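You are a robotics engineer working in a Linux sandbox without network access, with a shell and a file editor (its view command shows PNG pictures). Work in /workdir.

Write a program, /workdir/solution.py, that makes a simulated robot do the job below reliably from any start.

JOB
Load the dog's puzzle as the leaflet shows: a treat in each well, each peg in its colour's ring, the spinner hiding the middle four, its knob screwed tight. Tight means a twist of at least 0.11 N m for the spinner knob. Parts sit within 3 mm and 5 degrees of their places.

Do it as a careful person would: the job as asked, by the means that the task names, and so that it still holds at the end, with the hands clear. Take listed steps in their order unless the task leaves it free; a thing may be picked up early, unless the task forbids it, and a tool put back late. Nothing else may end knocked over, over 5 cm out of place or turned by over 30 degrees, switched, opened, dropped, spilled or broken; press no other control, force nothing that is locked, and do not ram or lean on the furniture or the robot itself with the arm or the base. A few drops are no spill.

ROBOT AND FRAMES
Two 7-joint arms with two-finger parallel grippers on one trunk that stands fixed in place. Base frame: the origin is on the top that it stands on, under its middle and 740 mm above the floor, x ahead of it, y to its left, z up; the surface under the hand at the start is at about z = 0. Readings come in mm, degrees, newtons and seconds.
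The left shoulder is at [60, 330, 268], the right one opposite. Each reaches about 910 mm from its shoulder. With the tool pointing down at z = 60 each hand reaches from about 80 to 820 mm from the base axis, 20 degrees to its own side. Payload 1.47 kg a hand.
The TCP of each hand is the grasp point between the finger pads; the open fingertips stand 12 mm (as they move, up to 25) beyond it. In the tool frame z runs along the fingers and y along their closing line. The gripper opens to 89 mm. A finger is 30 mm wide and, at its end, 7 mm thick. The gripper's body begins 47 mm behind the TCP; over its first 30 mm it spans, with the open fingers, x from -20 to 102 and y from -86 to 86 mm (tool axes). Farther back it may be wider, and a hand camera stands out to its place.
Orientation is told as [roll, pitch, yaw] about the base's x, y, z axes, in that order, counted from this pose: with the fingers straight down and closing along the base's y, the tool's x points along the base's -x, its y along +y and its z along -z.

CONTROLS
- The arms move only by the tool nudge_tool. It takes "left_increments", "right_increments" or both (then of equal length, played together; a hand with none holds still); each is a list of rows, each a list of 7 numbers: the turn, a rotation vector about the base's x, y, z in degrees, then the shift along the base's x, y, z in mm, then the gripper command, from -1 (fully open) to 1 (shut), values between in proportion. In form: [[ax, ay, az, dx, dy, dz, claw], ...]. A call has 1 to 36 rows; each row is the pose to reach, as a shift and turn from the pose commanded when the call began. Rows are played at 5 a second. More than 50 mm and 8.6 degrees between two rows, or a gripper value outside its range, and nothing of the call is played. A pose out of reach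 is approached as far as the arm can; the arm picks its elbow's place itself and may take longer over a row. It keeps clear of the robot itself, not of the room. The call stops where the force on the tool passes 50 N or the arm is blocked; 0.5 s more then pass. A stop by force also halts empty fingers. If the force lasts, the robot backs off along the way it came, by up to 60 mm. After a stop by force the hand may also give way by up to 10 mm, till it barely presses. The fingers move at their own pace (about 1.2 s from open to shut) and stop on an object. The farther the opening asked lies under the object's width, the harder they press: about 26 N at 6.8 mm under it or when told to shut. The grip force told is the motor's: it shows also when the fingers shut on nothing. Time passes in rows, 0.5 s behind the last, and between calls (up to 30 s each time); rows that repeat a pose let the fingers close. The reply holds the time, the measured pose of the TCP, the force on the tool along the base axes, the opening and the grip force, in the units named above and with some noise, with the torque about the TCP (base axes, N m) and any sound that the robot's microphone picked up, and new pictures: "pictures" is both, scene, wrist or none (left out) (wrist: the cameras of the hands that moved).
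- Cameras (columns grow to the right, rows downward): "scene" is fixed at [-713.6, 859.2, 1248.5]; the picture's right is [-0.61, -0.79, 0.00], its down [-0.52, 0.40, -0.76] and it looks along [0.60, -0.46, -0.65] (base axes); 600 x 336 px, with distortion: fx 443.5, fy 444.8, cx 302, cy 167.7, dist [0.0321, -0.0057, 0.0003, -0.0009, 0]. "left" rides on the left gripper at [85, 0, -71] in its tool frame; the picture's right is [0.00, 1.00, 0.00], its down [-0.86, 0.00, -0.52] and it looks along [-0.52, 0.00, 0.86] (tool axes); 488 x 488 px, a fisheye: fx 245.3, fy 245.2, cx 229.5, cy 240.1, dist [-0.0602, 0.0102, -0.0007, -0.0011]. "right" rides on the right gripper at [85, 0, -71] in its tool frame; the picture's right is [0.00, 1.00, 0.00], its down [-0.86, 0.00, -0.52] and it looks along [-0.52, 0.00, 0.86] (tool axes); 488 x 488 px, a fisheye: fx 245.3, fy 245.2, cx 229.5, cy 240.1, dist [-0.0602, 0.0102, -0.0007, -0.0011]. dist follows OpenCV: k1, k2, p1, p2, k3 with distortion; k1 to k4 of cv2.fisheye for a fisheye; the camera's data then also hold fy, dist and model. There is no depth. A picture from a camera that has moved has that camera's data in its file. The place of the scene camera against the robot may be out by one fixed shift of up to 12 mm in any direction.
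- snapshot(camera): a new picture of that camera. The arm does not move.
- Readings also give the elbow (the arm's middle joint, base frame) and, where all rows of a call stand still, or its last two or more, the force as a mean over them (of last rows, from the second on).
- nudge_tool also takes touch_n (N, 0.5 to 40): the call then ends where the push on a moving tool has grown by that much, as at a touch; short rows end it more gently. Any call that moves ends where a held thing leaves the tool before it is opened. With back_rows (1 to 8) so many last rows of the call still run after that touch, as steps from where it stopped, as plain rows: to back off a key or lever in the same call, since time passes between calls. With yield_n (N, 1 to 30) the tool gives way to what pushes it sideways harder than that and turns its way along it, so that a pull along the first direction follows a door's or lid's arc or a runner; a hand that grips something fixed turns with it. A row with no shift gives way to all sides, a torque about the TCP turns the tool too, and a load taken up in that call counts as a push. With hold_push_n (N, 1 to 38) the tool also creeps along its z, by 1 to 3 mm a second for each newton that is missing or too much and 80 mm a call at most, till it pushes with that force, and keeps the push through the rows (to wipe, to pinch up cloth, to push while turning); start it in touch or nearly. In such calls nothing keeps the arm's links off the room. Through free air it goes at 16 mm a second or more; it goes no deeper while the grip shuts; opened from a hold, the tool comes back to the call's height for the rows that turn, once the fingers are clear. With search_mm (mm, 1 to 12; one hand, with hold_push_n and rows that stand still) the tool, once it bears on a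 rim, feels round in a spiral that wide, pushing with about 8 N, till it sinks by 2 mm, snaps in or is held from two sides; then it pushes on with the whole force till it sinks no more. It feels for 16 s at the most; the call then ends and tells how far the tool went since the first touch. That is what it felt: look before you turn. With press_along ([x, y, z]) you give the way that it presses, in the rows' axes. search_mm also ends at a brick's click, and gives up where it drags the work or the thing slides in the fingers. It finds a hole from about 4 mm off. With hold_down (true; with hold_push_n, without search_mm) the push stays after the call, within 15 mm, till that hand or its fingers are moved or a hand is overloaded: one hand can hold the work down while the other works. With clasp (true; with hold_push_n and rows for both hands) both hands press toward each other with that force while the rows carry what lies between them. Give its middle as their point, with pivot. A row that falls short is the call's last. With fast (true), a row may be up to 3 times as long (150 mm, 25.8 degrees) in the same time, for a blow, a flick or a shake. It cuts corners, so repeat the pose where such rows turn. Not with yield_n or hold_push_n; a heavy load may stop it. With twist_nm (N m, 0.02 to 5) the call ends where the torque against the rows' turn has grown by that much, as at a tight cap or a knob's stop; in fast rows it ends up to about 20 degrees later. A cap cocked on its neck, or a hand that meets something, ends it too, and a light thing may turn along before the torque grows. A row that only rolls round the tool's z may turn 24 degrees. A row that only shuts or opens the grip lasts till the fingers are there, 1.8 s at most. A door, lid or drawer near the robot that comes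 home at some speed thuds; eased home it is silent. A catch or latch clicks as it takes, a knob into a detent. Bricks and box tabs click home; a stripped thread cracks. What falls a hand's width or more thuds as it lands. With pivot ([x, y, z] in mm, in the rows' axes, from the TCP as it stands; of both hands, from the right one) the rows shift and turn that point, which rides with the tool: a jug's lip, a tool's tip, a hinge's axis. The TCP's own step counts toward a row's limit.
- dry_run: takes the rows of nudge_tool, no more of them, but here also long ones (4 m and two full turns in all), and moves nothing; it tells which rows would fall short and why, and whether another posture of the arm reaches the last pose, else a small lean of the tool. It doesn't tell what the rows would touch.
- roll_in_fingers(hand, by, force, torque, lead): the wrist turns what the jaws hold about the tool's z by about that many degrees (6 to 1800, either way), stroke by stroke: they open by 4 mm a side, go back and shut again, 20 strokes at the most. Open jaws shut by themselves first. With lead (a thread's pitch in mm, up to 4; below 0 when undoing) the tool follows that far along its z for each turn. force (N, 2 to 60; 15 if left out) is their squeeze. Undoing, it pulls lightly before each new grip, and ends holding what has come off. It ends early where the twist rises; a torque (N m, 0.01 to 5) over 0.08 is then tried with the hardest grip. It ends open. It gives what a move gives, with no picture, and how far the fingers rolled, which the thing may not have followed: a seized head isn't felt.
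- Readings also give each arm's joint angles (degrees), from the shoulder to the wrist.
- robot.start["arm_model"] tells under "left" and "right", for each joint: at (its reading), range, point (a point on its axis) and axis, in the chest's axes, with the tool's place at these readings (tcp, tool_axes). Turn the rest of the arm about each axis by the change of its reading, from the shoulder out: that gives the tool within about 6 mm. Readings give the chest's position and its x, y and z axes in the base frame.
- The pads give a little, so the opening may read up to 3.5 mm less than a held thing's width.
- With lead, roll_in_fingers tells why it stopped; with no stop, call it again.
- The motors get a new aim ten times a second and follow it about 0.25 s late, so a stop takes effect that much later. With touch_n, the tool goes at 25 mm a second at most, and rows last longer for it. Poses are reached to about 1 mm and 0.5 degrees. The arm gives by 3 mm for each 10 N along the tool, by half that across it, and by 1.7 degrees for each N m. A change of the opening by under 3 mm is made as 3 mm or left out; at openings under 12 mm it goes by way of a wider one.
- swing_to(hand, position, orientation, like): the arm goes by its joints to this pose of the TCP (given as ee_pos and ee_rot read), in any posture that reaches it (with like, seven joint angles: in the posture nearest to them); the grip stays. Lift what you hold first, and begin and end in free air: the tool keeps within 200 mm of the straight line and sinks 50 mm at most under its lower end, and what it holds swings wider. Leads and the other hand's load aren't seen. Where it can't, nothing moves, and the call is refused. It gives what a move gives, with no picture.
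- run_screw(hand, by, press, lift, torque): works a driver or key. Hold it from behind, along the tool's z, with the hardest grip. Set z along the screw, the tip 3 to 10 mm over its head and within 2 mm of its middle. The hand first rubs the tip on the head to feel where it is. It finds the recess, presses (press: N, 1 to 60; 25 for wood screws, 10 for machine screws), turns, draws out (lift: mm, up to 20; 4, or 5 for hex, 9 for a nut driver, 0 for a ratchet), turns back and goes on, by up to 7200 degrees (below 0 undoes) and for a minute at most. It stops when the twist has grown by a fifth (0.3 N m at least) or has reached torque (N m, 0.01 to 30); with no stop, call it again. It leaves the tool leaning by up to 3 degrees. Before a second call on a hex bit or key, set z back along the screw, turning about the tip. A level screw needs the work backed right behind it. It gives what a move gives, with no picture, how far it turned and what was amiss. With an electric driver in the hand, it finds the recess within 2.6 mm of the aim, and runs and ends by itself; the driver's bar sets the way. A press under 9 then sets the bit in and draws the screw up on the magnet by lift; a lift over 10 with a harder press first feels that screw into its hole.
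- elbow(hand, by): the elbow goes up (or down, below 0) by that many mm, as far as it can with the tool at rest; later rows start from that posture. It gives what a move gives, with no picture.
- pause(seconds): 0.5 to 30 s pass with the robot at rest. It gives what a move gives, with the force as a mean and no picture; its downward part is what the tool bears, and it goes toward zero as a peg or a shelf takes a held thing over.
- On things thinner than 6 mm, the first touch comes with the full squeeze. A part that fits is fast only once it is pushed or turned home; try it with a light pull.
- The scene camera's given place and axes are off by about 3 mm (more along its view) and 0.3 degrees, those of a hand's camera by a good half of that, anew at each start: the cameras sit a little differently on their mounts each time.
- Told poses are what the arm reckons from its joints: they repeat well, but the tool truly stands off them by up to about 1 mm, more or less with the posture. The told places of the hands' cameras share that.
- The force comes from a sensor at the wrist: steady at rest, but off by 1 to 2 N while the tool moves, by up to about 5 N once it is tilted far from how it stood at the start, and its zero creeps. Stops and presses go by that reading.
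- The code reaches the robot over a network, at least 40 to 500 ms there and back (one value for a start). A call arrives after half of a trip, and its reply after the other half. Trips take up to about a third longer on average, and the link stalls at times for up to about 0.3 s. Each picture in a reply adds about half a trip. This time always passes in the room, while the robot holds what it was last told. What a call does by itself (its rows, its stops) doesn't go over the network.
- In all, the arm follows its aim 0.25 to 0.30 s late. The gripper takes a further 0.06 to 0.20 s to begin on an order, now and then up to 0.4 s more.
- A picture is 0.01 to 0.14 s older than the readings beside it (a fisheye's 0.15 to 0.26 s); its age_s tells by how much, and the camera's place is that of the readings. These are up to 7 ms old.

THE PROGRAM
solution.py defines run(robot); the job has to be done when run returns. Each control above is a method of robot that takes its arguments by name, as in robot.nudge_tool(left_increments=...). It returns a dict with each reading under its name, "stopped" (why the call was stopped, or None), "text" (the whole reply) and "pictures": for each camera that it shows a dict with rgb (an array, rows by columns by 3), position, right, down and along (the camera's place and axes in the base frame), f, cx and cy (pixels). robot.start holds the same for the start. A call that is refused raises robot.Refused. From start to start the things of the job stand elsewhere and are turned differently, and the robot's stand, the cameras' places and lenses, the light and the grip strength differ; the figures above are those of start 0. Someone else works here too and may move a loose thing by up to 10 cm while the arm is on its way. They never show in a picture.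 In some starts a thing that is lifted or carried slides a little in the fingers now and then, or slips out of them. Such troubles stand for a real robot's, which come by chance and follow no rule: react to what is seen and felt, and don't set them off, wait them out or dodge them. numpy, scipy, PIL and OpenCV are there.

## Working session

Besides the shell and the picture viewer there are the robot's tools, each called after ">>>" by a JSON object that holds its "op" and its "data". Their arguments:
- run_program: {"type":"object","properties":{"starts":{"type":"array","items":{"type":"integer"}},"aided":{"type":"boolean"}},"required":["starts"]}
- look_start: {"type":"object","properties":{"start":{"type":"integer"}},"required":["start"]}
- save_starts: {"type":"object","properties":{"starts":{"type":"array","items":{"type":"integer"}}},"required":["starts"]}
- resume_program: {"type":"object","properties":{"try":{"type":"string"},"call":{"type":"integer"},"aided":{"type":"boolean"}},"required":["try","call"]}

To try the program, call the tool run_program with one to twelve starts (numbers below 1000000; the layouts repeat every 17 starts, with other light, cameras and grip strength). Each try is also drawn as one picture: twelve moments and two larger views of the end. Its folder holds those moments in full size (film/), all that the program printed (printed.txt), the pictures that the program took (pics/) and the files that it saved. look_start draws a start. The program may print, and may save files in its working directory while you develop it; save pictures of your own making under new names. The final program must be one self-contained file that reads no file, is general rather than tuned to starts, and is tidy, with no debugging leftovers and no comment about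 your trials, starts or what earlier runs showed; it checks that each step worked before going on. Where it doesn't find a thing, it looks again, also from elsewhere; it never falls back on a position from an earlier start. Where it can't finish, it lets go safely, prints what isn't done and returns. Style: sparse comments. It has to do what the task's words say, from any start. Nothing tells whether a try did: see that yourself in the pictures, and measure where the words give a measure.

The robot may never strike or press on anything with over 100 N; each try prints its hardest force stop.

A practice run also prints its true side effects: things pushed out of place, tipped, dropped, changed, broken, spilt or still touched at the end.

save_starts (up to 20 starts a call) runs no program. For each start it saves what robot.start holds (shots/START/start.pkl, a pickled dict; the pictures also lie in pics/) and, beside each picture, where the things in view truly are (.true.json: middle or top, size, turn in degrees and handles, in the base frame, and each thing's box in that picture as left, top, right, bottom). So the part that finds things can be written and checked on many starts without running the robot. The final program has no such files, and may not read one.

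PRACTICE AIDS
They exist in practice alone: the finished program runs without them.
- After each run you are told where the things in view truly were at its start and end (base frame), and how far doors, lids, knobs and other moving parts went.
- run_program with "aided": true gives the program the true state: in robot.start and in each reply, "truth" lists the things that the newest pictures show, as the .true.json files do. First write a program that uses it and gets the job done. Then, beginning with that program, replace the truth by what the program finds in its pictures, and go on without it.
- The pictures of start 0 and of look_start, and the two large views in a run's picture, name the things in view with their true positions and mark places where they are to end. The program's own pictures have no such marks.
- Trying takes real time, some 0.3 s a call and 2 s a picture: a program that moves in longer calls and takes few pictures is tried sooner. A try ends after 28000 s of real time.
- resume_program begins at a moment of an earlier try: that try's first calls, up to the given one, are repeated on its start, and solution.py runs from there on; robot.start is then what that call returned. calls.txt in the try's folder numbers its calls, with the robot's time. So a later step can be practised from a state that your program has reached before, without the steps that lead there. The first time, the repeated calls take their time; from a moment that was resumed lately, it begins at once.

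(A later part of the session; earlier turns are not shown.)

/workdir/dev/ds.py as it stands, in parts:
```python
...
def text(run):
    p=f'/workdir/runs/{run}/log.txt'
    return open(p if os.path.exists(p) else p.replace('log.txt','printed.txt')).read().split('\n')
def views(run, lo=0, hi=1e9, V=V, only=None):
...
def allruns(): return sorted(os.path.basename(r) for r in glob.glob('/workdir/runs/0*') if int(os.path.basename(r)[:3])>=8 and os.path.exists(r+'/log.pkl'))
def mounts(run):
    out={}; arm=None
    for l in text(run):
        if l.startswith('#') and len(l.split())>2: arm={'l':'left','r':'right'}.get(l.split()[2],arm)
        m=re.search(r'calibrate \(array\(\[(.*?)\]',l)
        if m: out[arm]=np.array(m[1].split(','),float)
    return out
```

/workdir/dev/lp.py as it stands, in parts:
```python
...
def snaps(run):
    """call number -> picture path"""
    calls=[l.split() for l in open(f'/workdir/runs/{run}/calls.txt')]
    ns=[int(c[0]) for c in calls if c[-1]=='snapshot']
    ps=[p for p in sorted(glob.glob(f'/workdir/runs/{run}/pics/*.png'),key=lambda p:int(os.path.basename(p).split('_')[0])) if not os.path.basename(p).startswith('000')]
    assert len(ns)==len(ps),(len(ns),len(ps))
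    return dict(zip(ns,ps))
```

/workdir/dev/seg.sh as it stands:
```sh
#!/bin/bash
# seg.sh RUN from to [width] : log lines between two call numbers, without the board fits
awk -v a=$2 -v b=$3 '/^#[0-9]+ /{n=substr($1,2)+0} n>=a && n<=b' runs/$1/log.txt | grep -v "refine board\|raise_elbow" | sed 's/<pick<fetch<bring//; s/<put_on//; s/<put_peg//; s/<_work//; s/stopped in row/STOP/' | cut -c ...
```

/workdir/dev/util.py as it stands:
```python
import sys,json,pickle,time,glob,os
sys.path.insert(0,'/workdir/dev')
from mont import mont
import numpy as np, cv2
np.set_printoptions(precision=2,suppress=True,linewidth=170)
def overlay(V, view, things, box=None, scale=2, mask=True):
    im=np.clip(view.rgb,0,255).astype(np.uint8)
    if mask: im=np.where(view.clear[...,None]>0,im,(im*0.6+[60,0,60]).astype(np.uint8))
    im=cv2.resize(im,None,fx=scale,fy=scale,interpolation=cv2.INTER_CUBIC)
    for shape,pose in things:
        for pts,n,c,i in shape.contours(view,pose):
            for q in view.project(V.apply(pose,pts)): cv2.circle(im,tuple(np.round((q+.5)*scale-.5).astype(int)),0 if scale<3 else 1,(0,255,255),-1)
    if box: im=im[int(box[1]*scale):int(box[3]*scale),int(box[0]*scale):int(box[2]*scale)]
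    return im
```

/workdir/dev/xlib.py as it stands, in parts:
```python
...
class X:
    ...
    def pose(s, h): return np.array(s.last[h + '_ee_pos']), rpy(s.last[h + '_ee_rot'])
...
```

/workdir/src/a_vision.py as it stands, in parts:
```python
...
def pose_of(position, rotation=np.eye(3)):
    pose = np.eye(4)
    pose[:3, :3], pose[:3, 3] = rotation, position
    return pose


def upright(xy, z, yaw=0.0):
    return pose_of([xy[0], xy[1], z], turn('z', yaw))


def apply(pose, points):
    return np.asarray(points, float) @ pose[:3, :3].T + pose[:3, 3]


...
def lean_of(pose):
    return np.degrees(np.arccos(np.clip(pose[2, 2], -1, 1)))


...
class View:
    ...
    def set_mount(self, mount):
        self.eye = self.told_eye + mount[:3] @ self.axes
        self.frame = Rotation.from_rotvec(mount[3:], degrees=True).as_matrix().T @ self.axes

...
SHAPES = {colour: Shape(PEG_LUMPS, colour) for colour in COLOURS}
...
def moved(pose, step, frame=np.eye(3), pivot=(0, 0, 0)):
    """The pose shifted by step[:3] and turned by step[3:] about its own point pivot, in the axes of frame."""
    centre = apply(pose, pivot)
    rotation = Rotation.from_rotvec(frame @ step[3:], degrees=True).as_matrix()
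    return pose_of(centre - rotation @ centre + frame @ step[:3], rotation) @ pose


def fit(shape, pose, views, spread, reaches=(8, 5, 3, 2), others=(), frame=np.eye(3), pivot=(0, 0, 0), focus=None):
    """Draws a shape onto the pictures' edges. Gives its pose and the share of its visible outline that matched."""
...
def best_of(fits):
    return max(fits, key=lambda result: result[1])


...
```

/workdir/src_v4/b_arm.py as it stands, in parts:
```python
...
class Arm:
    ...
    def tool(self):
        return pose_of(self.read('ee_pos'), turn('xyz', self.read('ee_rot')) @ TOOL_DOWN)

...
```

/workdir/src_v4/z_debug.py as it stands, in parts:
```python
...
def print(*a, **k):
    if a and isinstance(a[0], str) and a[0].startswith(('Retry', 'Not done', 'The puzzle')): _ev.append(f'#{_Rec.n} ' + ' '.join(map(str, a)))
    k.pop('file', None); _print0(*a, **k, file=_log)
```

View /tmp/m.png

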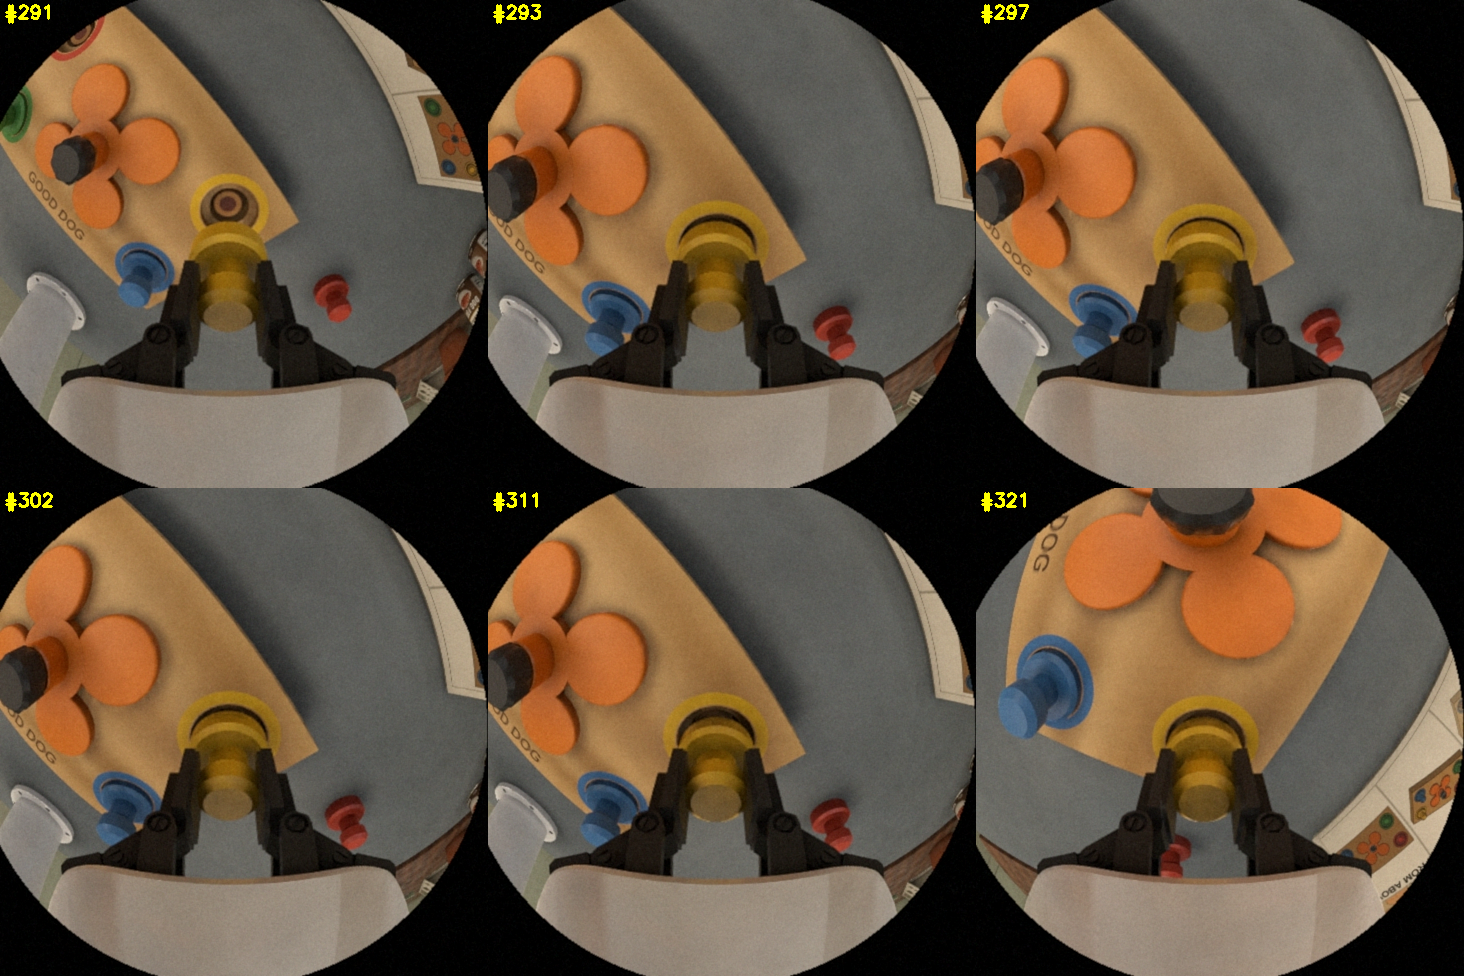

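```bash
cd /workdir && cat dev/lp.py; cat dev/t45.py | head -40; dev/seg.sh 021_start11 275 283 190; grep -c . runs/021_start11/log.txt; grep calibrate runs/021_start11/log.txt | grep -v "^#"
```

```text
from util import *
sys.path.insert(0,'/workdir/src'); import a_vision as V
from PIL import Image
CAM=np.array([[0,1,0],[-0.8555,0,-0.5178],[-0.5178,0,0.8555]])
def view_of(path, mount=np.zeros(6), opening=40., V=V):
    J=json.load(open(path.replace('.png','.json')))
    J['rgb']=np.array(Image.open(path).convert('RGB'))
    A=np.array([J['right'],J['down'],J['along']]); u,_,vt=np.linalg.svd(A.T@CAM); R=u@vt
    tool=V.pose_of(np.array(J['position'])-R@[85,0,-71],R)
    return V.View(J,np.array(mount,float),tool,opening)
def snaps(run):
    """call number -> picture path"""
    calls=[l.split() for l in open(f'/workdir/runs/{run}/calls.txt')]
    ns=[int(c[0]) for c in calls if c[-1]=='snapshot']
    ps=[p for p in sorted(glob.glob(f'/workdir/runs/{run}/pics/*.png'),key=lambda p:int(os.path.basename(p).split('_')[0])) if not os.path.basename(p).startswith('000')]
    assert len(ns)==len(ps),(len(ns),len(ps))
    return dict(zip(ns,ps))
"""perception under other exposures: t45.py level [level...]"""
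from ds import *
import collections
View0=V.View
LEVEL=[0]
class View(View0):
    def __init__(s,J,m,t,o):
        if LEVEL[0]:
            View0.__init__(s,J,m,t,o); raw=J['rgb'].astype(np.float32)
            g=LEVEL[0]/s._table_colour(raw)[0]
            if g>1 or LEVEL[0]<100: J=dict(J,rgb=np.clip(raw*g,0,255).round().astype(np.uint8))
        View0.__init__(s,J,m,t,o)
V.View=View
RUNS=sorted(os.path.basename(r) for r in glob.glob('/workdir/runs/021*'))
def entries(run):
    n=0; E=collections.defaultdict(list); S=sorted(snaps(run)); last=''
    for l in text(run):
        if l.startswith('#'): n=int(l.split()[0][1:]); last=l
        m=re.match(r'   fit (\S+) (\S+) \[(.*?)\] yaw (\S+) lean (\S+) .* m(\S+)',l)
        if m and n+1 in S: E[n+1].append((m[1],m[2],V.upright(np.array(m[3].split(),float),float(m[3].split()[2]),float(m[4])),float(m[6]),last))
    return E
if __name__=='__main__':
  for lv in sys.argv[1:]:
    LEVEL[0]=int(lv); C=collections.defaultdict(list); bad=[]
    for run in RUNS:
        E=entries(run); M=mounts(run); S=sorted(snaps(run)); todo=collections.defaultdict(list); spun=False; k=0
        for n,es in E.items():
            best={}
            for e in es:
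                if e[3]>best.get(e[:2],(0,0,0,.55))[3]: best[e[:2]]=e
            for (who,name),e in best.items():
                if who=='pick': todo[n].append(('near',name,e[2])); todo[S[S.index(n)-1]].append(('far',name,e[2]))
                elif who=='lies_flat': todo[n].append(('flat',name,e[2]))
                elif who=='measure': todo[n].append(('measure',name,e[2])); spun|=name=='spinner'
                elif who=='see_held' and 'align' in e[4]: todo[n].append(('held',name,e[2]))
                elif who=='refine' and e[3]>.9 and 'align' not in e[4] and (k:=k+1)%5==0: todo[n].append(('board',not spun,e[2]))
        for v in views(run,only=set(todo)):
            v.set_mount(M.get(v.cam,np.zeros(6)))
            for what,name,P in todo[v.n]:
                key='peg' if name in V.COLOURS else name
#276 t580.5 r travel<approach<hover_over<pick<fetch  p[308.2, -482.2, 144.8] r[0.0, -0.2, 68.7] F[0.3, 0.3, 0.0] T-0.01 w54.7/0.1 J3=19.6 
#278 t582.4 r move  p[308.7, -480.8, 89.5] r[0.2, -0.2, 68.7] F[0.4, 0.1, 0.6] T-0.01 w54.7/0.0 J3=21.9 
#279 t583.5 r move {'touch_n': 6} p[309.8, -481.5, 87.8] r[0.0, -0.1, 68.7] F[0.4, -0.1, 0.2] T0.0 w54.7/0.0 J3=22.0 
   fit pick yellow [ 308.99 -481.38    0.  ] yaw 0.0 lean 0.0 d[ 0.08 -0.06  0.  ] m0.93
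#281 t586.6 r pick<fetch<bring {'touch_n': 5} p[308.7, -480.9, 51.4] r[0.0, -0.1, 68.7] F[0.2, 0.0, 0.0] T-0.02 w44.8/0.1 J3=23.5 
#282 t588.7 r grip  p[308.8, -480.9, 51.7] r[0.0, -0.1, 68.3] F[0.7, 0.0, 0.3] T-0.02 w29.1/22.0 J3=23.5 
   fit see_held yellow [ 308.25 -481.13    0.  ] yaw 0.0 lean 0.0 d[-0.03  0.43  0.  ] m1.00
504
   calibrate (array([ 0.82,  1.51, -0.79, -0.02,  0.07,  0.09]), np.float64(0.9865642994241842))
```

```bash
cd /workdir && cat dev/ds.py; grep -h "fit see_held" runs/0{0,1,2}*/log.txt 2>/dev/null | wc -l; ls runs | awk -F_ '{print $1}' | uniq -c | tr '\n' ' '
```

```text
"""Views from run logs."""
from lp import *
import pickle,re
def text(run):
    p=f'/workdir/runs/{run}/log.txt'
    return open(p if os.path.exists(p) else p.replace('log.txt','printed.txt')).read().split('\n')
def views(run, lo=0, hi=1e9, V=V, only=None):
    log=pickle.load(open(f'/workdir/runs/{run}/log.pkl','rb')); S=snaps(run)
    for n,p in S.items():
        if not lo<=n<=hi or only and n not in only: continue
        R=log[n][2]; cam=log[n][1]['camera']; J=dict(R['pictures'][cam]); J['rgb']=np.array(Image.open(p).convert('RGB'))
        R=next(e[2] for e in log[n::-1] if isinstance(e[2],dict) and cam+'_ee_pos' in e[2])
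        tool=V.pose_of(np.array(R[cam+'_ee_pos']),V.turn('xyz',R[cam+'_ee_rot'])@V.TOOL_DOWN)
        v=V.View(J,np.zeros(6),tool,float(R[cam+'_opening'])); v.raw=J['rgb']; v.n=n; v.cam=cam; v.force=R[cam+'_gripper_force']
        yield v
def first_pick(run,kind):
    n=0; moved=False
    for l in text(run):
        if l.startswith('#'): n=int(l.split()[0][1:])
        m=re.search(r'fit pick '+kind+r' \[(.*?)\].* m(\S+)',l)
        if m:
            return (np.array(m[1].split(),float),n+1) if float(m[2])>.45 else None
def allruns(): return sorted(os.path.basename(r) for r in glob.glob('/workdir/runs/0*') if int(os.path.basename(r)[:3])>=8 and os.path.exists(r+'/log.pkl'))
def mounts(run):
    out={}; arm=None
    for l in text(run):
        if l.startswith('#') and len(l.split())>2: arm={'l':'left','r':'right'}.get(l.split()[2],arm)
        m=re.search(r'calibrate \(array\(\[(.*?)\]',l)
        if m: out[arm]=np.array(m[1].split(','),float)
    return out
1830
      1 002       1 003       1 004       1 005       1 006       1 007       3 008      12 009      12 010       2 011       2 012       2 013       2 014       2 015       2 016       1 017       1 018       1 019       2 020       8 021 
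```

```bash
cd /workdir/dev && cat > t46.py <<'EOF'
"""how do held parts slide? multi-start fits where see_held matched badly"""
from ds import *
import collections
def entries(run):
    n=0; E=collections.defaultdict(list); S=set(snaps(run))
    for l in text(run):
        if l.startswith('#'): n=int(l.split()[0][1:])
        m=re.match(r'   fit see_held (\S+) \[(.*?)\] yaw (\S+) lean (\S+) d\[(.*?)\] m(\S+)',l)
        if m and n+1 in S: E[n+1].append((m[1],np.array(m[2].split(),float),float(m[3]),float(m[4]),np.array(m[5].split(),float),float(m[6])))
    return E
if __name__=='__main__':
  for run in allruns():
    if not run.startswith(tuple(sys.argv[1:])): continue
    E=entries(run); M=mounts(run); todo={}; base=None
    for n,es in E.items():
        if len(es)==1: base=(n,es[0]); continue
        if base and es[0][0]==base[1][0] and es[0][3]<3:
            drop=max(e[5] for e in es[:3])
            if drop<0.8 or abs(es[0][4][2])>2: todo[n]=(base,es)
    need=set(todo)|{b[0][0] for b in todo.values()}
    if not need: continue
    vs={v.n:v for v in views(run,only=need)}
    for n,((nb,b),es) in todo.items():
        v,vb=vs[n],vs[nb]; v.set_mount(M.get(v.cam,np.zeros(6)))
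        if v.cam!=vb.cam: continue
        kind=b[0]; held=np.linalg.inv(vb.tool)@V.upright(b[1],b[1][2],b[2]); pose=v.tool@held
        fr=v.tool[:3,:3]; sh=V.SHAPES[kind]; spin=5*(kind in V.SYMMETRY); piv=(np.linalg.inv(held)@[0,0,12,1])[:3]
        R=[V.fit(sh,V.pose_of(fr@[x,0,z])@pose,[v],(4,.5,4,0,0,spin),(5,3,2),frame=fr) for x in(-8,-4,0,4,8) for z in (0,4,8,12)]
        p,m=V.best_of(R)
        R2=[V.fit(sh,V.moved(V.pose_of(fr@[x,0,z])@pose,np.array([0,0,0,0,t,0.]),fr,piv),[v],(4,.5,4,0,10,spin),(5,3,2),frame=fr,pivot=piv) for x in(-5,0,5) for z in (0,5,10) for t in(-10,0,10)]
        p2,m2=V.best_of(R2)
        print(run,n,kind,'old',[e[5] for e in es],'| xz',(fr.T@(p[:3,3]-pose[:3,3])).round(1),f'{m:.2f}','| tilt',(fr.T@(V.apply(p2,piv)-V.apply(pose,piv))).round(1),f'{V.lean_of(p2):.1f} {m2:.2f}')
EOF
python3 t46.py 021 010 009 2>&1 | cut -c1-170 | head -90
```

```text
010_start16 124 knob old [0.5, 0.46, 0.0, 0.59] | xz [-0.5 -0.1  0.3] 0.65 | tilt [-0.3 -0.  -0. ] 1.2 0.66
010_start16 204 treat old [0.78, 0.78, 0.0] | xz [ 1.3 -0.2 -4.1] 0.61 | tilt [-2.1 -0.4  0.1] 0.3 0.78
010_start16 206 treat old [0.67, 0.68, 0.0, 0.67] | xz [-9.1 -0.3  7.7] 0.59 | tilt [-2.3 -0.2  0.3] 0.2 0.67
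010_start17 74 treat old [0.75, 0.79, 0.0] | xz [-3.4  0.4  3.4] 0.78 | tilt [-4.   0.4  4.3] 2.7 0.78
010_start17 92 treat old [0.78, 0.79, 0.0] | xz [-1.1  0.1  1.3] 0.80 | tilt [-1.3  0.1  1.5] 0.9 0.80
010_start17 111 treat old [0.76, 0.78, 0.78] | xz [-2.3  0.3  2.7] 0.78 | tilt [-2.9  0.4  3.5] 1.6 0.77
010_start18 62 treat old [0.74, 0.72, 0.0] | xz [-2.2  0.   1.4] 0.77 | tilt [-1.  -0.1  0.2] 0.2 0.76
010_start18 80 treat old [0.7, 0.72, 0.0] | xz [-0.3  0.1  1.2] 0.73 | tilt [0.2 0.1 0.5] 1.2 0.75
010_start18 128 knob old [0.48, 0.42, 0.0, 0.41] | xz [-2.7 -0.4  2.4] 0.61 | tilt [-2.1 -0.4  2.3] 3.2 0.67
010_start18 173 treat old [0.79, 0.79, 0.0] | xz [-2.1 -0.4  1.9] 0.78 | tilt [-1.8 -0.4  1.7] 0.6 0.78
010_start18 189 treat old [0.75, 0.74, 0.0] | xz [-1.9 -0.   3.3] 0.74 | tilt [-0.4 -0.1  1.1] 1.6 0.79
010_start18 191 treat old [0.71, 0.71, 0.0] | xz [-1.7  0.4  2.5] 0.69 | tilt [-0.9  0.5  1.3] 0.9 0.71
010_start18 207 treat old [0.72, 0.76, 0.0] | xz [-0.5 -0.3 -0.6] 0.69 | tilt [-4.2 -0.1  4.5] 2.1 1.00
010_start18 209 treat old [0.57, 0.4, 0.0, 0.55] | xz [-0.6 -0.3 -1.3] 0.50 | tilt [ 0.7  0.  -1.1] 0.5 0.65
010_start18 246 green old [0.58, 0.6, 0.6, 0.62] | xz [ 1.8 -0.1 -3.1] 0.63 | tilt [-4.4  0.1  0.7] 16.2 0.65
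010_start20 125 knob old [0.6, 0.6, 0.0, 0.71] | xz [-0.8 -0.   0.9] 0.77 | tilt [-0.6  0.   1.1] 2.3 0.84
010_start20 152 treat old [0.74, 0.75, 0.26] | xz [-0.2 -0.4  0.9] 0.76 | tilt [-0.4 -0.4  1.3] 1.9 0.76
010_start20 170 treat old [0.75, 0.75, 0.55] | xz [-0.9  0.4  1. ] 0.79 | tilt [-1.5  0.4  1.8] 2.3 0.78
010_start20 189 treat old [0.78, 0.78, 0.0] | xz [-2.1  0.2  0.9] 0.79 | tilt [-2.7  0.2  1.7] 1.7 0.79
010_start21 129 knob old [0.55, 0.5, 0.0, 0.58] | xz [0.4 0.2 0.1] 0.74 | tilt [-0.1  0.2  0.6] 0.7 0.75
010_start21 157 treat old [0.72, 0.75, 0.75] | xz [-2.2 -0.1  3. ] 0.76 | tilt [-3.9 -0.1  5.5] 4.9 0.76
010_start21 213 treat old [0.75, 0.77, 0.0] | xz [-3.1  0.3  3.2] 0.78 | tilt [-4.   0.3  4.4] 2.6 0.78
010_start22 25 treat old [0.75, 0.75, 0.0] | xz [-1.9 -0.1  2. ] 0.76 | tilt [-3.3 -0.1  3.6] 2.8 0.75
010_start22 43 treat old [0.76, 0.78, 0.76] | xz [-2.5  0.1  2.8] 0.77 | tilt [-2.9  0.1  3.5] 2.3 0.76
010_start22 61 treat old [0.75, 0.75, 0.75] | xz [-2.1 -0.2  1.8] 0.75 | tilt [-3.8 -0.2  3.8] 2.8 0.76
010_start22 117 knob old [0.63, 0.7, 0.64, 0.71] | xz [-0.4 -0.   1.6] 0.79 | tilt [-0.6  0.1  2.5] 3.7 0.81
010_start22 144 treat old [0.78, 0.78, 0.0] | xz [-1.5  0.2  1.5] 0.78 | tilt [-3.8  0.1  4.3] 3.2 0.78
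010_start22 162 treat old [0.79, 0.76, 0.0] | xz [-3.6  0.2  3.3] 0.78 | tilt [-2.6  0.2  2.4] 1.0 0.78
010_start23 61 treat old [0.77, 0.76, 0.76] | xz [-1.6 -0.2  1.7] 0.78 | tilt [-1.2 -0.1  1.5] 1.1 0.78
010_start23 125 knob old [0.55, 0.6, 0.0, 0.55] | xz [0.1 0.1 0.3] 0.67 | tilt [-0.3  0.1  0.5] 0.7 0.70
010_start23 193 treat old [0.79, 0.79, 0.0] | xz [-3.4 -0.2  2.4] 0.79 | tilt [-4.3 -0.2  3.6] 2.0 0.79
010_start23 210 treat old [0.77, 0.77, 0.0] | xz [-2.   0.7  2.7] 0.61 | tilt [-1.1  0.7  0.6] 0.4 0.81
010_start23 212 treat old [0.66, 0.67, 0.0, 0.69] | xz [-9.   0.5  8.9] 0.62 | tilt [-1.6  0.6  1.2] 0.4 0.67
010_start23 267 yellow old [0.68, 0.68, 0.68, 0.66] | xz [ 0.1 -0.2 -0.4] 0.69 | tilt [-3.7 -0.1  2.2] 5.3 0.69
010_start24 25 treat old [0.79, 0.79, 0.79] | xz [-2.2 -0.1  1.7] 0.81 | tilt [-3.6 -0.1  3.7] 4.0 0.80
010_start24 167 treat old [0.74, 0.75, 0.75] | xz [-2.8 -0.2  2.7] 0.72 | tilt [-5.7 -0.3  6.2] 5.7 0.75
010_start25 42 treat old [0.75, 0.75, 0.76] | xz [-0.7  0.3  0.6] 0.76 | tilt [-3.3  0.3  3.8] 4.0 0.75
010_start25 119 knob old [0.68, 0.71, 0.33] | xz [ 1.1  0.4 -0.8] 0.86 | tilt [ 1.1  0.4 -0.9] 0.0 0.88
010_start25 147 treat old [0.76, 0.78, 0.78] | xz [-1.6 -0.1  2.1] 0.78 | tilt [-1.8 -0.1  2.7] 2.5 0.78
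010_start25 202 treat old [0.69, 0.72, 0.0] | xz [-0.8  0.4  1.1] 0.75 | tilt [-0.5  0.4  0.9] 0.7 0.75
010_start26 69 treat old [0.79, 0.79, 0.79] | xz [-1.6  0.   1.9] 0.81 | tilt [-0.9  0.   1.4] 1.5 0.82
010_start26 146 knob old [0.53, 0.54, 0.0, 0.53] | xz [-0.6 -0.2  0.7] 0.79 | tilt [-0.8 -0.2  1.3] 2.6 0.80
010_start26 249 blue old [0.75, 0.77, 0.45] | xz [ 0.1  0.1 -0.2] 0.82 | tilt [-3.1  0.2  2.1] 4.7 0.82
010_start26 267 green old [0.56, 0.56, 0.56, 0.59] | xz [-2.4  0.3  4.7] 0.61 | tilt [-0.5  0.2 -0.2] 1.1 0.62
010_start27 128 knob old [0.6, 0.62, 0.0, 0.61] | xz [-1.  -0.3  0.8] 0.73 | tilt [ 0.3 -0.4 -0.5] 1.5 0.70
010_start27 171 treat old [0.78, 0.75, 0.78] | xz [-0.9  0.1  0.5] 0.75 | tilt [-4.6  0.1  5. ] 5.6 0.76
021_start11 57 treat old [0.68, 0.22, 0.0, 0.95] | xz [-3.7 -0.9  1.6] 0.95 | tilt [-3.5 -0.9  1.5] 1.1 0.95
021_start11 76 treat old [0.78, 0.26, 0.0, 1.0] | xz [-1.7  2.6  1.3] 0.97 | tilt [-1.8  2.6  1.7] 1.7 0.97
021_start11 98 treat old [0.78, 0.74, 0.0, 0.76] | xz [-1.9 -0.8  1.2] 0.78 | tilt [-2.5 -0.8  2.1] 1.4 0.76
021_start11 211 treat old [0.74, 0.2, 0.0, 0.81] | xz [-2.4 -0.8  2.3] 0.81 | tilt [-2.  -0.8  1.9] 0.7 0.81
021_start11 230 treat old [0.69, 0.15, 0.0, 0.98] | xz [-3.6 -0.8  0.7] 1.00 | tilt [-3.5 -0.8  0.8] 1.8 0.98
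021_start11 232 treat old [0.77, 0.77, 0.22, 0.77] | xz [-3.  -0.6  0.5] 0.76 | tilt [-5.2 -0.5  3.2] 3.5 0.77
021_start11 249 blue old [0.72, 0.72, 0.3, 0.72] | xz [-0.2  0.3 -0.3] 0.74 | tilt [10.9  0.2  7.5] 23.0 0.75
021_start11 251 blue old [0.62, 0.62, 0.62, 0.62] | xz [-2.1 -0.1  4.8] 0.66 | tilt [-6.7 -0.1  6.6] 8.1 0.64
021_start11 291 yellow old [0.5, 0.25, 0.2, 0.68] | xz [-2.8 -0.8  1.8] 0.69 | tilt [ 1.3 -0.7 -1.6] 5.0 0.72
021_start11 293 yellow old [0.57, 0.57, 0.57, 0.64] | xz [-2.3 -0.5  1.2] 0.69 | tilt [-3.9 -0.5  1.3] 3.1 0.65
021_start11 297 yellow old [0.61, 0.61, 0.45, 0.7] | xz [-1.5 -0.5  0. ] 0.71 | tilt [-4.2 -0.5  1.9] 4.1 0.71
021_start11 302 yellow old [0.59, 0.59, 0.49, 0.69] | xz [-3.  -0.5  1. ] 0.70 | tilt [-5.4 -0.5  1.9] 3.9 0.71
021_start11 306 yellow old [0.58, 0.58, 0.0, 0.69] | xz [-2.7 -0.7  0.1] 0.72 | tilt [-6.8 -0.7  3.1] 5.8 0.73
021_start11 311 yellow old [0.0, 0.0, 0.24, 0.73] | xz [-8.7 -0.6  4.3] 0.78 | tilt [-5.6 -0.6  2.2] 3.8 0.78
021_start11 315 yellow old [0.44, 0.33, 0.0, 0.72] | xz [-8.4 -1.3  4.9] 0.88 | tilt [ 0.7 -1.5 -1.4] 10.7 0.98
021_start11 317 yellow old [0.4, 0.43, 0.27, 0.59] | xz [-8.3 -1.5  4.7] 1.00 | tilt [-4.4 -1.5  2. ] 4.9 0.98
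021_start11 321 yellow old [0.38, 0.45, 0.35, 0.96] | xz [-8.5 -1.5  4.6] 0.94 | tilt [-5.9 -1.5  2.8] 3.5 0.94
021_start11 323 yellow old [0.58, 0.58, 0.64, 0.71] | xz [-9.8 -1.2  5.6] 0.90 | tilt [-0.9 -1.2 -0.6] 10.5 0.90
021_start11 343 red old [0.42, 0.59, 0.61, 0.89] | xz [ 2.2  2.1 -0.1] 0.95 | tilt [-0.9  2.1  2.1] 4.5 0.97
021_start16 41 treat old [1.0, 1.0, 0.84, 1.0] | xz [-1.6  0.2  4.6] 1.00 | tilt [-1.3  0.2  4.5] 2.0 1.00
021_start16 43 treat old [0.79, 0.79, 0.0, 0.79] | xz [-2.2  0.1  5.3] 0.76 | tilt [-0.4  0.1  3.4] 0.5 0.76
021_start16 130 knob old [0.56, 0.0, 0.0, 0.59] | xz [ 0.2 -0.4  0.3] 0.55 | tilt [ 0.4 -0.5  0.7] 3.0 0.60
021_start16 161 treat old [0.75, 0.0, 0.0, 0.79] | xz [-2.2  0.3  1.3] 0.80 | tilt [-2.7  0.3  2.1] 1.1 0.80
021_start16 218 treat old [0.77, 0.0, 0.0, 0.79] | xz [-2.  -0.1  1.2] 0.85 | tilt [-1.2 -0.1  0.4] 0.2 0.81
021_start16 220 treat old [0.67, 0.0, 0.0, 0.69] | xz [-2.   0.1  0.9] 0.69 | tilt [-3.4  0.1  2.4] 0.9 0.69
021_start16 258 green old [0.61, 0.61, 0.28, 0.63] | xz [-2.1  0.2  3.8] 0.63 | tilt [-3.4  0.2  3.3] 3.4 0.64
021_start16 260 green old [0.57, 0.57, 0.57, 0.59] | xz [-2.2  0.2  3.3] 0.60 | tilt [-0.6  0.2 -0.6] 0.8 0.62
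021_start16 277 yellow old [0.45, 0.6, 0.57, 0.86] | xz [1.8 0.3 0.4] 0.89 | tilt [-1.3  0.3  2.4] 4.6 0.89
021_start17 79 treat old [0.66, 0.19, 0.0, 0.96] | xz [-4.  -0.2  2.6] 0.97 | tilt [-3.7 -0.2  2.2] 0.5 0.97
021_start17 107 treat old [0.79, 0.79, 0.0, 0.81] | xz [-3.1 -0.8  2.3] 0.79 | tilt [-2.  -0.8  1.5] 1.4 0.79
021_start17 153 spinner old [0.75, 0.74, 0.66, 0.91] | xz [-0.8 -0.2 -0. ] 0.90 | tilt [-0.6 -0.2 -0. ] 0.6 0.90
021_start17 199 knob old [0.67, 0.0, 0.0, 1.0] | xz [-2.4  0.4  0.7] 0.98 | tilt [-2.3  0.3  0.4] 1.0 0.96
021_start17 201 knob old [0.6, 0.61, 0.0, 0.61] | xz [-3.   0.2  1.5] 0.61 | tilt [-2.1  0.2  0.8] 0.3 0.62
021_start17 274 treat old [0.79, 0.0, 0.0, 0.75] | xz [-5.1  0.   5.1] 0.80 | tilt [-4.   0.   4.4] 1.4 0.79
021_start17 302 treat old [0.69, 0.0, 0.0, 0.68] | xz [-3.7 -0.3  4.1] 0.69 | tilt [-3.  -0.3  3.5] 0.8 0.70
021_start17 375 yellow old [0.95, 0.96, 0.95, 0.96] | xz [ 0.2 -0.1  5.5] 0.97 | tilt [-1.  -0.1  6.4] 1.6 0.97
021_start17 395 red old [0.65, 0.65, 0.65, 0.68] | xz [ 0.8 -0.7 -0.7] 0.71 | tilt [-0.1 -0.7 -0.3] 1.4 0.75
021_start17 397 red old [0.56, 0.58, 0.59, 0.58] | xz [ 0.3 -0.3  0.8] 0.62 | tilt [-2.3 -0.3  1.8] 4.3 0.66
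021_start19 46 treat old [0.76, 0.2, 0.0, 0.78] | xz [-2.5  0.6  2. ] 0.79 | tilt [-2.3  0.6  2.1] 2.6 0.78
021_start19 143 knob old [0.75, 0.79, 0.0, 0.82] | xz [-1.1 -0.3  0.1] 0.85 | tilt [-1.3 -0.3  0.2] 0.2 0.82
021_start19 238 treat old [0.78, 0.0, 0.0, 0.78] | xz [ 0.1 -1.3  0.1] 0.74 | tilt [ 0.3 -1.3 -0.1] 0.3 0.78
021_start19 286 green old [0.62, 0.5, 0.49, 0.75] | xz [ 1.3  0.3 -0.6] 0.79 | tilt [-0.4  0.2  0.6] 2.8 0.79
021_start19 304 yellow old [0.53, 0.55, 0.53, 0.7] | xz [2.2 1.9 0. ] 0.70 | tilt [ 4.4  2.  -2. ] 2.8 0.74
021_start19 306 yellow old [0.52, 0.51, 0.12, 0.87] | xz [ 2.5  2.  -1.2] 0.84 | tilt [ 4.2  2.  -2.4] 2.5 0.87
```

```bash
cd /workdir && dev/seg.sh 021_start16 290 345 150 | grep -v "fit see_held" | head -70
```

```text
#290 t542.3 r pick<fetch<bring {'touch_n': 5} p[419.2, -420.2, 51.3] r[-0.1, -0.2, 25.9] F[-0.1, 0.0, 0.1] T-0.01 w45.0/0.1 J3=-40.8 
#291 t544.1 r grip  p[419.3, -420.2, 51.5] r[-0.1, -0.2, 25.9] F[0.0, -0.2, 0.4] T-0.02 w28.8/22.4 J3=-40.8 
#293 t545.8 r move<rise  p[418.5, -420.0, 145.3] r[0.1, 0.1, 25.9] F[-0.1, -0.2, -0.1] T-0.01 w28.8/23.4 J3=-40.8 
#294 dry right hand would fall short: row 26, 27, 28, 29, 30 (row 26: the arm would meet the robot's body; short by 5.0 mm and 148.0 degrees; another 
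#295 dry right hand would fall short: row 24, 25, 26, 27, 28, 29, 30 (row 24: the arm would meet the robot's body; short by 9.0 mm and 139.0 degrees; 
#296 dry right hand would fall short: row 28, 29, 30 (row 28: the arm would meet the robot's body; short by 6.0 mm and 155.0 degrees; another posture 
#298 t550.8 r travel<approach<bring  p[259.0, -147.1, 144.5] r[0.1, 0.3, 151.7] F[-0.3, 0.0, 0.2] T0.0 w0.0/16.6 J3=-26.6 STOP 21 (right hand): the he
Retrying: it is not in the fingers
#299 t552.0 r grip<let_go<recover  p[259.3, -147.2, 144.6] r[0.1, 0.3, 151.7] F[-0.1, -0.2, 0.0] T-0.01 w13.9/0.1 J3=-26.7 
#300 t556.1 r travel<look_round<examine<recover  p[259.0, -146.8, 145.0] r[0.0, 0.0, 102.6] F[0.0, -0.1, 0.3] T-0.01 w88.7/0.1 J3=-15.6 
#302 t561.0 r travel<look_round<examine<recover  p[258.7, -147.1, 145.0] r[-0.2, -0.1, -137.6] F[0.0, -0.1, 0.4] T-0.02 w88.7/0.2 J3=-40.8 
#304 t565.8 r travel<look_round<examine<recover  p[258.9, -146.8, 144.9] r[0.0, 0.1, -17.5] F[0.1, 0.0, 0.2] T-0.01 w88.7/0.0 J3=-57.4 
   stray red from [ 384.04 -189.59   20.  ] mid [ 378.74 -187.88   19.71] lean 105 low -0.0 m0.99
#308 t571.6 r travel<approach<hover_over<pick<fetch  p[364.2, -183.3, 145.3] r[0.0, 0.0, -16.2] F[0.1, -0.1, 0.2] T-0.02 w53.9/0.2 J3=-34.2 
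#310 t572.8 r move  p[363.7, -183.6, 90.3] r[-0.1, 0.0, -16.2] F[0.0, -0.3, 0.3] T-0.02 w53.9/0.1 J3=-37.5 
#311 t574.5 r move {'touch_n': 6} p[363.5, -183.8, 68.2] r[-0.1, -0.1, -16.2] F[0.1, -0.1, 0.2] T0.0 w53.9/0.0 J3=-38.9 
   fit pick red [ 401.98 -194.29   26.15] yaw 48.7 lean 104.6 d[-0.44  0.51 -0.  ] m0.86
#313 t577.7 r pick<fetch<bring {'touch_n': 5} p[363.5, -183.1, 32.0] r[-0.1, 0.0, -16.2] F[0.2, -0.1, 0.2] T0.0 w45.0/0.0 J3=-39.6 
#314 t579.4 r grip  p[363.3, -183.2, 32.0] r[-0.1, 0.0, -16.2] F[0.1, -0.1, 0.6] T0.0 w29.4/23.1 J3=-39.6 
#316 t581.2 r move<rise  p[363.4, -183.6, 145.6] r[-0.1, 0.0, -16.2] F[0.1, 0.0, -0.2] T-0.02 w29.4/23.4 J3=-34.9 
#318 t583.8 r travel<approach<set_down<fetch<bring  p[343.6, -193.9, 144.7] r[0.2, 54.8, -16.3] F[0.5, -0.7, -0.5] T-0.08 w29.4/22.6 J3=-49.2 
#320 t585.1 r move<set_down<fetch<bring {'touch_n': 3} p[343.4, -194.2, 128.9] r[0.1, 54.8, -16.4] F[0.7, -0.7, 0.4] T-0.07 w0.0/11.6 J3=-46.2 STOP 4 
Retrying: it is not in the fingers
#321 t586.4 r grip<let_go<recover  p[343.2, -193.8, 128.7] r[0.1, 54.8, -16.3] F[0.5, -0.6, 0.1] T-0.08 w13.9/0.1 J3=-46.2 
#322 t587.2 r move<rise<let_go<recover  p[343.0, -194.8, 145.3] r[0.2, 54.8, -16.3] F[0.5, -0.7, -0.3] T-0.09 w13.9/0.0 J3=-46.6 
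#324 t592.0 r travel<look_round<examine<recover  p[343.1, -194.2, 145.7] r[0.1, -0.1, -49.3] F[-0.1, 0.1, 0.3] T-0.01 w88.7/0.1 J3=-16.0 
#326 t596.9 r travel<look_round<examine<recover  p[343.3, -194.1, 145.3] r[-0.1, -0.1, -169.6] F[0.0, -0.1, 0.2] T-0.01 w88.7/0.0 J3=5.7 
#328 t601.8 r travel<look_round<examine<recover  p[342.9, -194.5, 144.7] r[0.1, -0.1, 70.6] F[0.1, -0.1, 0.1] T-0.01 w88.7/0.1 J3=26.2 
   fit examine red [ 317.69 -182.1    -0.  ] yaw -0.0 lean 0.0 d[-0.   -0.03 -0.  ] m0.92
#331 t604.2 r travel<approach<hover_over<pick<fetch  p[317.4, -181.6, 145.4] r[0.1, 0.0, 79.9] F[-0.1, -0.1, 0.3] T-0.02 w54.9/0.0 J3=26.0 
#333 t605.4 r move  p[317.9, -182.2, 90.1] r[0.2, 0.0, 79.8] F[0.4, -0.2, 0.4] T0.0 w54.9/0.2 J3=29.3 
#334 t606.3 r move {'touch_n': 6} p[317.9, -182.4, 87.6] r[0.1, 0.0, 79.8] F[0.1, 0.0, 0.4] T-0.01 w54.9/0.0 J3=29.4 
   fit pick red [ 317.62 -182.63    0.  ] yaw -0.0 lean 0.0 d[-0.19 -0.07  0.  ] m0.99
#336 t608.7 r pick<fetch<bring {'touch_n': 5} p[317.2, -182.5, 52.0] r[0.1, 0.0, 79.9] F[0.0, -0.1, 0.4] T-0.01 w45.0/0.0 J3=31.9 
#337 t610.6 r grip  p[317.1, -182.6, 51.9] r[0.1, 0.0, 79.8] F[-0.2, -0.1, 0.4] T-0.01 w29.1/23.1 J3=31.9 
#339 t612.2 r move<rise  p[316.8, -182.6, 145.4] r[0.1, 0.0, 79.9] F[0.5, -0.2, -0.3] T-0.01 w29.1/22.8 J3=26.3 
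#341 t618.0 r travel<approach<bring  p[213.4, -65.3, 144.6] r[-0.4, 0.3, -129.9] F[0.1, -0.2, -0.2] T-0.01 w29.1/22.7 J3=14.5 
#343 t619.7 r align<bring  p[211.8, -65.2, 93.2] r[0.1, 0.1, -129.9] F[0.1, 0.0, 0.1] T-0.01 w29.1/22.8 J3=16.7 
#345 t622.2 r lower<insert {'touch_n': 4} p[212.2, -64.2, 78.0] r[0.1, 0.1, -129.9] F[0.4, 0.0, 0.6] T-0.01 w29.1/23.5 J3=17.2 STOP 8 (right hand): th
```

```bash
cd /workdir && dev/seg.sh 021_start29 116 160 150 | grep -v "fit see_held" | head -42; echo; dev/seg.sh 021_start31 114 140 150 | head -36
```

```text
#117 t190.6 l move<rise  p[429.5, 330.8, 145.6] r[0.1, -0.1, 85.4] F[0.1, 0.2, -1.1] T0.01 w29.5/27.4 J3=-17.6 
#119 t193.9 l travel<approach<bring  p[289.5, 34.2, 145.2] r[0.1, 0.1, 22.1] F[0.2, 0.1, -0.7] T0.0 w29.5/28.2 J3=5.0 
#121 t195.8 l align<bring  p[290.2, 34.7, 116.5] r[0.1, 0.1, 22.1] F[0.1, -0.1, -0.9] T0.0 w29.5/27.8 J3=5.1 
#123 t199.2 l lower<insert {'touch_n': 4} p[290.1, 34.5, 97.0] r[0.0, -0.1, 22.1] F[-0.1, -0.1, -1.0] T0.0 w29.5/28.0 J3=5.4 STOP 10 (left hand): the 
#124 t200.4 l move<insert  p[290.1, 34.4, 114.9] r[-0.1, -0.1, 22.1] F[0.2, 0.0, -1.0] T0.0 w29.5/28.2 J3=5.4 
#125 t201.6 l align<insert  p[290.2, 34.3, 114.6] r[0.0, -0.1, 22.6] F[0.2, 0.1, -1.3] T0.0 w29.5/28.0 J3=5.5 
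#127 t205.4 l lower<insert {'touch_n': 4} p[290.4, 34.7, 89.8] r[0.1, -0.1, 22.6] F[-0.5, 1.7, 2.6] T-0.01 w7.6/27.8 J3=5.7 STOP 12 (left hand): the h
Retrying: it is not in the fingers
#128 t206.8 l grip<let_go<recover  p[290.7, 34.1, 89.4] r[0.1, -0.1, 22.6] F[0.5, 0.2, -0.2] T0.01 w21.2/0.1 J3=5.7 
#129 t208.2 l move<rise<let_go<recover  p[290.4, 34.4, 144.2] r[-0.1, -0.1, 22.6] F[0.1, 0.1, -0.7] T0.01 w21.2/0.0 J3=5.7 
#130 t210.8 l travel<look_round<examine<recover  p[290.2, 34.0, 144.7] r[-0.1, -0.1, 8.1] F[0.3, 0.3, -0.5] T0.01 w88.4/0.1 J3=4.3 
#132 t216.7 l travel<look_round<examine<recover  p[290.1, 34.2, 144.3] r[0.1, -0.1, 128.0] F[-0.1, 0.2, -0.5] T0.0 w88.4/0.0 J3=17.0 
#134 t222.6 l travel<look_round<examine<recover  p[290.4, 33.9, 144.6] r[-0.2, 0.1, -112.2] F[0.6, 0.3, -0.4] T0.01 w88.4/0.0 J3=30.9 
   stray spinner from [291.    34.24  21.  ] mid [290.6   34.54  49.64] lean 0 low 35.8 m0.90
#137 t229.4 l travel<approach<hover_over<pick<fetch  p[290.5, 34.0, 145.6] r[-0.2, 0.1, -112.8] F[0.3, -0.1, -0.5] T0.01 w54.4/0.0 J3=30.8 
#139 t231.3 l move  p[290.3, 34.0, 100.3] r[-0.1, -0.1, -112.8] F[0.3, 0.2, 0.0] T0.01 w54.4/0.0 J3=32.4 
#140 t232.3 l move {'touch_n': 6} p[290.3, 34.3, 100.4] r[0.0, -0.1, -112.7] F[0.2, 0.0, -0.3] T0.01 w54.4/0.1 J3=32.4 
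   fit pick spinner [290.27  34.65  35.89] yaw -0.3 lean 0.0 d[-0.32  0.1   0.  ] m0.89
#142 t235.8 l pick<fetch<bring {'touch_n': 5} p[290.7, 34.6, 70.1] r[-0.1, -0.1, -112.7] F[0.4, 0.2, -0.2] T0.0 w45.5/0.2 J3=32.9 
#143 t237.8 l grip  p[290.6, 34.6, 70.1] r[-0.1, -0.1, -112.7] F[0.2, 0.1, -0.3] T0.0 w29.5/27.7 J3=32.9 
#145 t239.6 l move<rise  p[290.1, 35.1, 145.8] r[0.0, -0.1, -112.7] F[0.0, 0.2, -1.0] T0.0 w29.5/27.5 J3=31.0 
#147 t241.3 l travel<approach<bring  p[290.5, 34.3, 145.2] r[-0.1, -0.1, -112.2] F[0.7, 0.0, -1.0] T0.0 w29.5/28.0 J3=31.1 
#149 t243.3 l align<bring  p[289.9, 34.1, 116.9] r[-0.1, -0.1, -112.3] F[0.1, 0.4, -0.9] T0.01 w29.5/27.8 J3=32.4 
#151 t248.5 l lower<insert {'touch_n': 4} p[290.3, 34.0, 70.1] r[-0.1, -0.1, -112.2] F[0.3, 0.1, -0.2] T0.01 w29.5/27.9 J3=33.4 STOP 18 (left hand): t
#152 t249.9 l grip<let_go  p[290.3, 34.0, 70.1] r[-0.1, -0.1, -112.2] F[0.0, 0.2, -0.1] T0.01 w42.8/0.1 J3=33.4 
#153 t251.3 l move<rise<let_go  p[289.4, 34.8, 145.5] r[0.3, -0.1, -111.7] F[0.1, 0.5, -0.2] T0.01 w42.8/0.0 J3=31.5 
   fit measure spinner [289.99  33.84  35.84] yaw 89.5 lean 0.1 d[ 0.17 -0.1  -0.16] m0.88
   fit measure spinner [289.62  33.51  36.24] yaw 91.6 lean 0.3 d[-0.2  -0.43  0.24] m0.44
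   fit measure spinner [289.75  33.93  37.41] yaw 112.4 lean 0.0 d[-0.07 -0.01  1.41] m0.08
   fit measure spinner [289.78  33.98  37.95] yaw 128.0 lean 0.1 d[-0.04  0.04  1.95] m0.06
   fit measure spinner [289.72  34.01  37.24] yaw 156.6 lean 0.0 d[-0.1   0.07  1.24] m0.10
   fit measure spinner [289.99  33.84  35.84] yaw 179.5 lean 0.1 d[ 0.17 -0.1  -0.16] m0.88
#156 t255.9 l travel<approach<hover_over<pick<fetch  p[115.9, -7.7, 144.9] r[0.1, 0.1, 171.2] F[0.8, 0.3, -0.3] T0.01 w56.9/0.1 J3=34.1 
#158 t257.8 l move<put_knob  p[115.6, -9.0, 90.1] r[-0.1, 0.0, 172.1] F[-0.3, 0.7, -0.4] T0.02 w56.9/0.1 J3=38.3 
#159 t260.2 l move<put_knob {'touch_n': 6} p[115.8, -8.6, 52.8] r[0.0, 0.0, 172.6] F[0.2, 0.4, -0.1] T0.02 w56.9/0.1 J3=40.5 
   fit pick knob [115.93  -8.96   0.  ] yaw 14.8 lean 0.0 d[0.13 0.04 0.  ] m0.86

#114 t169.7 l travel<approach<hover_over<pick<fetch  p[461.5, 404.6, 145.2] r[0.1, 0.2, -43.7] F[0.1, -0.1, 0.3] T0.01 w54.8/0.0 J3=26.8 
#116 t171.1 l move  p[461.2, 404.4, 89.8] r[0.1, 0.3, -43.8] F[0.1, 0.1, 0.1] T0.0 w54.8/0.0 J3=26.8 
#117 t173.0 l move {'touch_n': 6} p[461.0, 404.8, 64.3] r[0.1, 0.3, -43.7] F[0.0, 0.1, 0.0] T0.0 w54.8/0.0 J3=25.9 
   fit pick spinner [461.74 404.51   0.  ] yaw 24.0 lean 0.0 d[0.56 0.1  0.  ] m0.91
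#119 t175.2 l pick<fetch<bring {'touch_n': 5} p[462.2, 404.5, 35.0] r[-0.1, -0.1, -43.7] F[-0.2, 0.0, 0.3] T0.0 w44.8/0.1 J3=27.7 
#120 t177.1 l grip  p[461.9, 404.4, 34.8] r[-0.1, -0.1, -43.7] F[-0.3, 0.0, 0.2] T0.0 w29.6/25.6 J3=27.6 
   fit see_held spinner [461.12 404.66   0.  ] yaw 23.9 lean 0.0 d[-0.55 -0.32  0.  ] m0.96
#122 t178.8 l move<rise  p[462.2, 404.5, 128.7] r[0.0, -0.2, -43.7] F[0.0, 0.2, 0.2] T0.0 w0.0/17.5 J3=29.4 STOP 5 (left hand): the held thing left th
Retrying: it is not in the fingers
#123 t180.4 l grip<let_go<recover  p[462.0, 404.6, 128.2] r[-0.1, -0.1, -43.7] F[0.0, 0.1, 0.3] T0.0 w14.0/0.0 J3=29.4 
#124 t181.3 l move<rise<let_go<recover  p[461.9, 404.6, 145.0] r[-0.1, -0.1, -43.8] F[0.4, -0.2, 0.3] T0.0 w14.0/0.1 J3=29.0 
#125 t183.5 l travel<look_round<examine<recover  p[462.0, 404.7, 145.1] r[-0.1, -0.1, -49.4] F[0.3, 0.2, 0.1] T0.0 w88.4/0.1 J3=28.6 
#127 t188.6 l travel<look_round<examine<recover  p[462.2, 404.9, 144.6] r[-0.2, -0.2, -169.5] F[-0.1, 0.1, 0.0] T0.0 w88.4/0.0 J3=20.1 
#129 t193.8 l travel<look_round<examine<recover  p[462.4, 404.3, 145.0] r[0.1, -0.1, 70.5] F[0.0, 0.0, 0.2] T0.0 w88.4/0.1 J3=12.3 
   fit examine spinner [459.46 403.83   0.  ] yaw 23.5 lean 0.0 d[-0.09 -0.05  0.  ] m0.84
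#132 t196.8 l travel<approach<hover_over<pick<fetch  p[459.8, 404.0, 145.0] r[0.1, -0.1, 90.9] F[0.2, 0.2, 0.0] T0.01 w54.4/0.1 J3=12.9 
#134 t198.3 l move  p[459.9, 403.5, 90.1] r[0.2, -0.1, 90.8] F[0.4, 0.2, 0.2] T-0.01 w54.4/0.0 J3=12.7 
#135 t200.2 l move {'touch_n': 6} p[459.6, 403.4, 63.6] r[0.2, -0.1, 90.8] F[0.0, 0.2, 0.4] T0.0 w54.4/0.0 J3=12.4 
   fit pick spinner [459.83 404.34   0.  ] yaw 23.5 lean 0.0 d[0.26 0.49 0.  ] m0.91
#137 t202.4 l pick<fetch<bring {'touch_n': 5} p[460.1, 404.7, 34.7] r[0.1, -0.1, 90.8] F[-0.2, 0.0, 0.2] T0.01 w45.6/0.0 J3=16.1 
#138 t204.3 l grip  p[460.2, 404.8, 34.9] r[0.1, -0.1, 90.8] F[-0.1, 0.1, 0.2] T0.01 w29.6/26.2 J3=16.1 
   fit see_held spinner [459.94 403.8   -0.  ] yaw 23.4 lean 0.0 d[-0.54  0.25  0.  ] m0.91
#140 t206.2 l move<rise  p[459.9, 404.4, 146.0] r[0.1, -0.1, 90.8] F[0.0, 0.0, -0.5] T-0.01 w29.6/26.3 J3=16.7 
```

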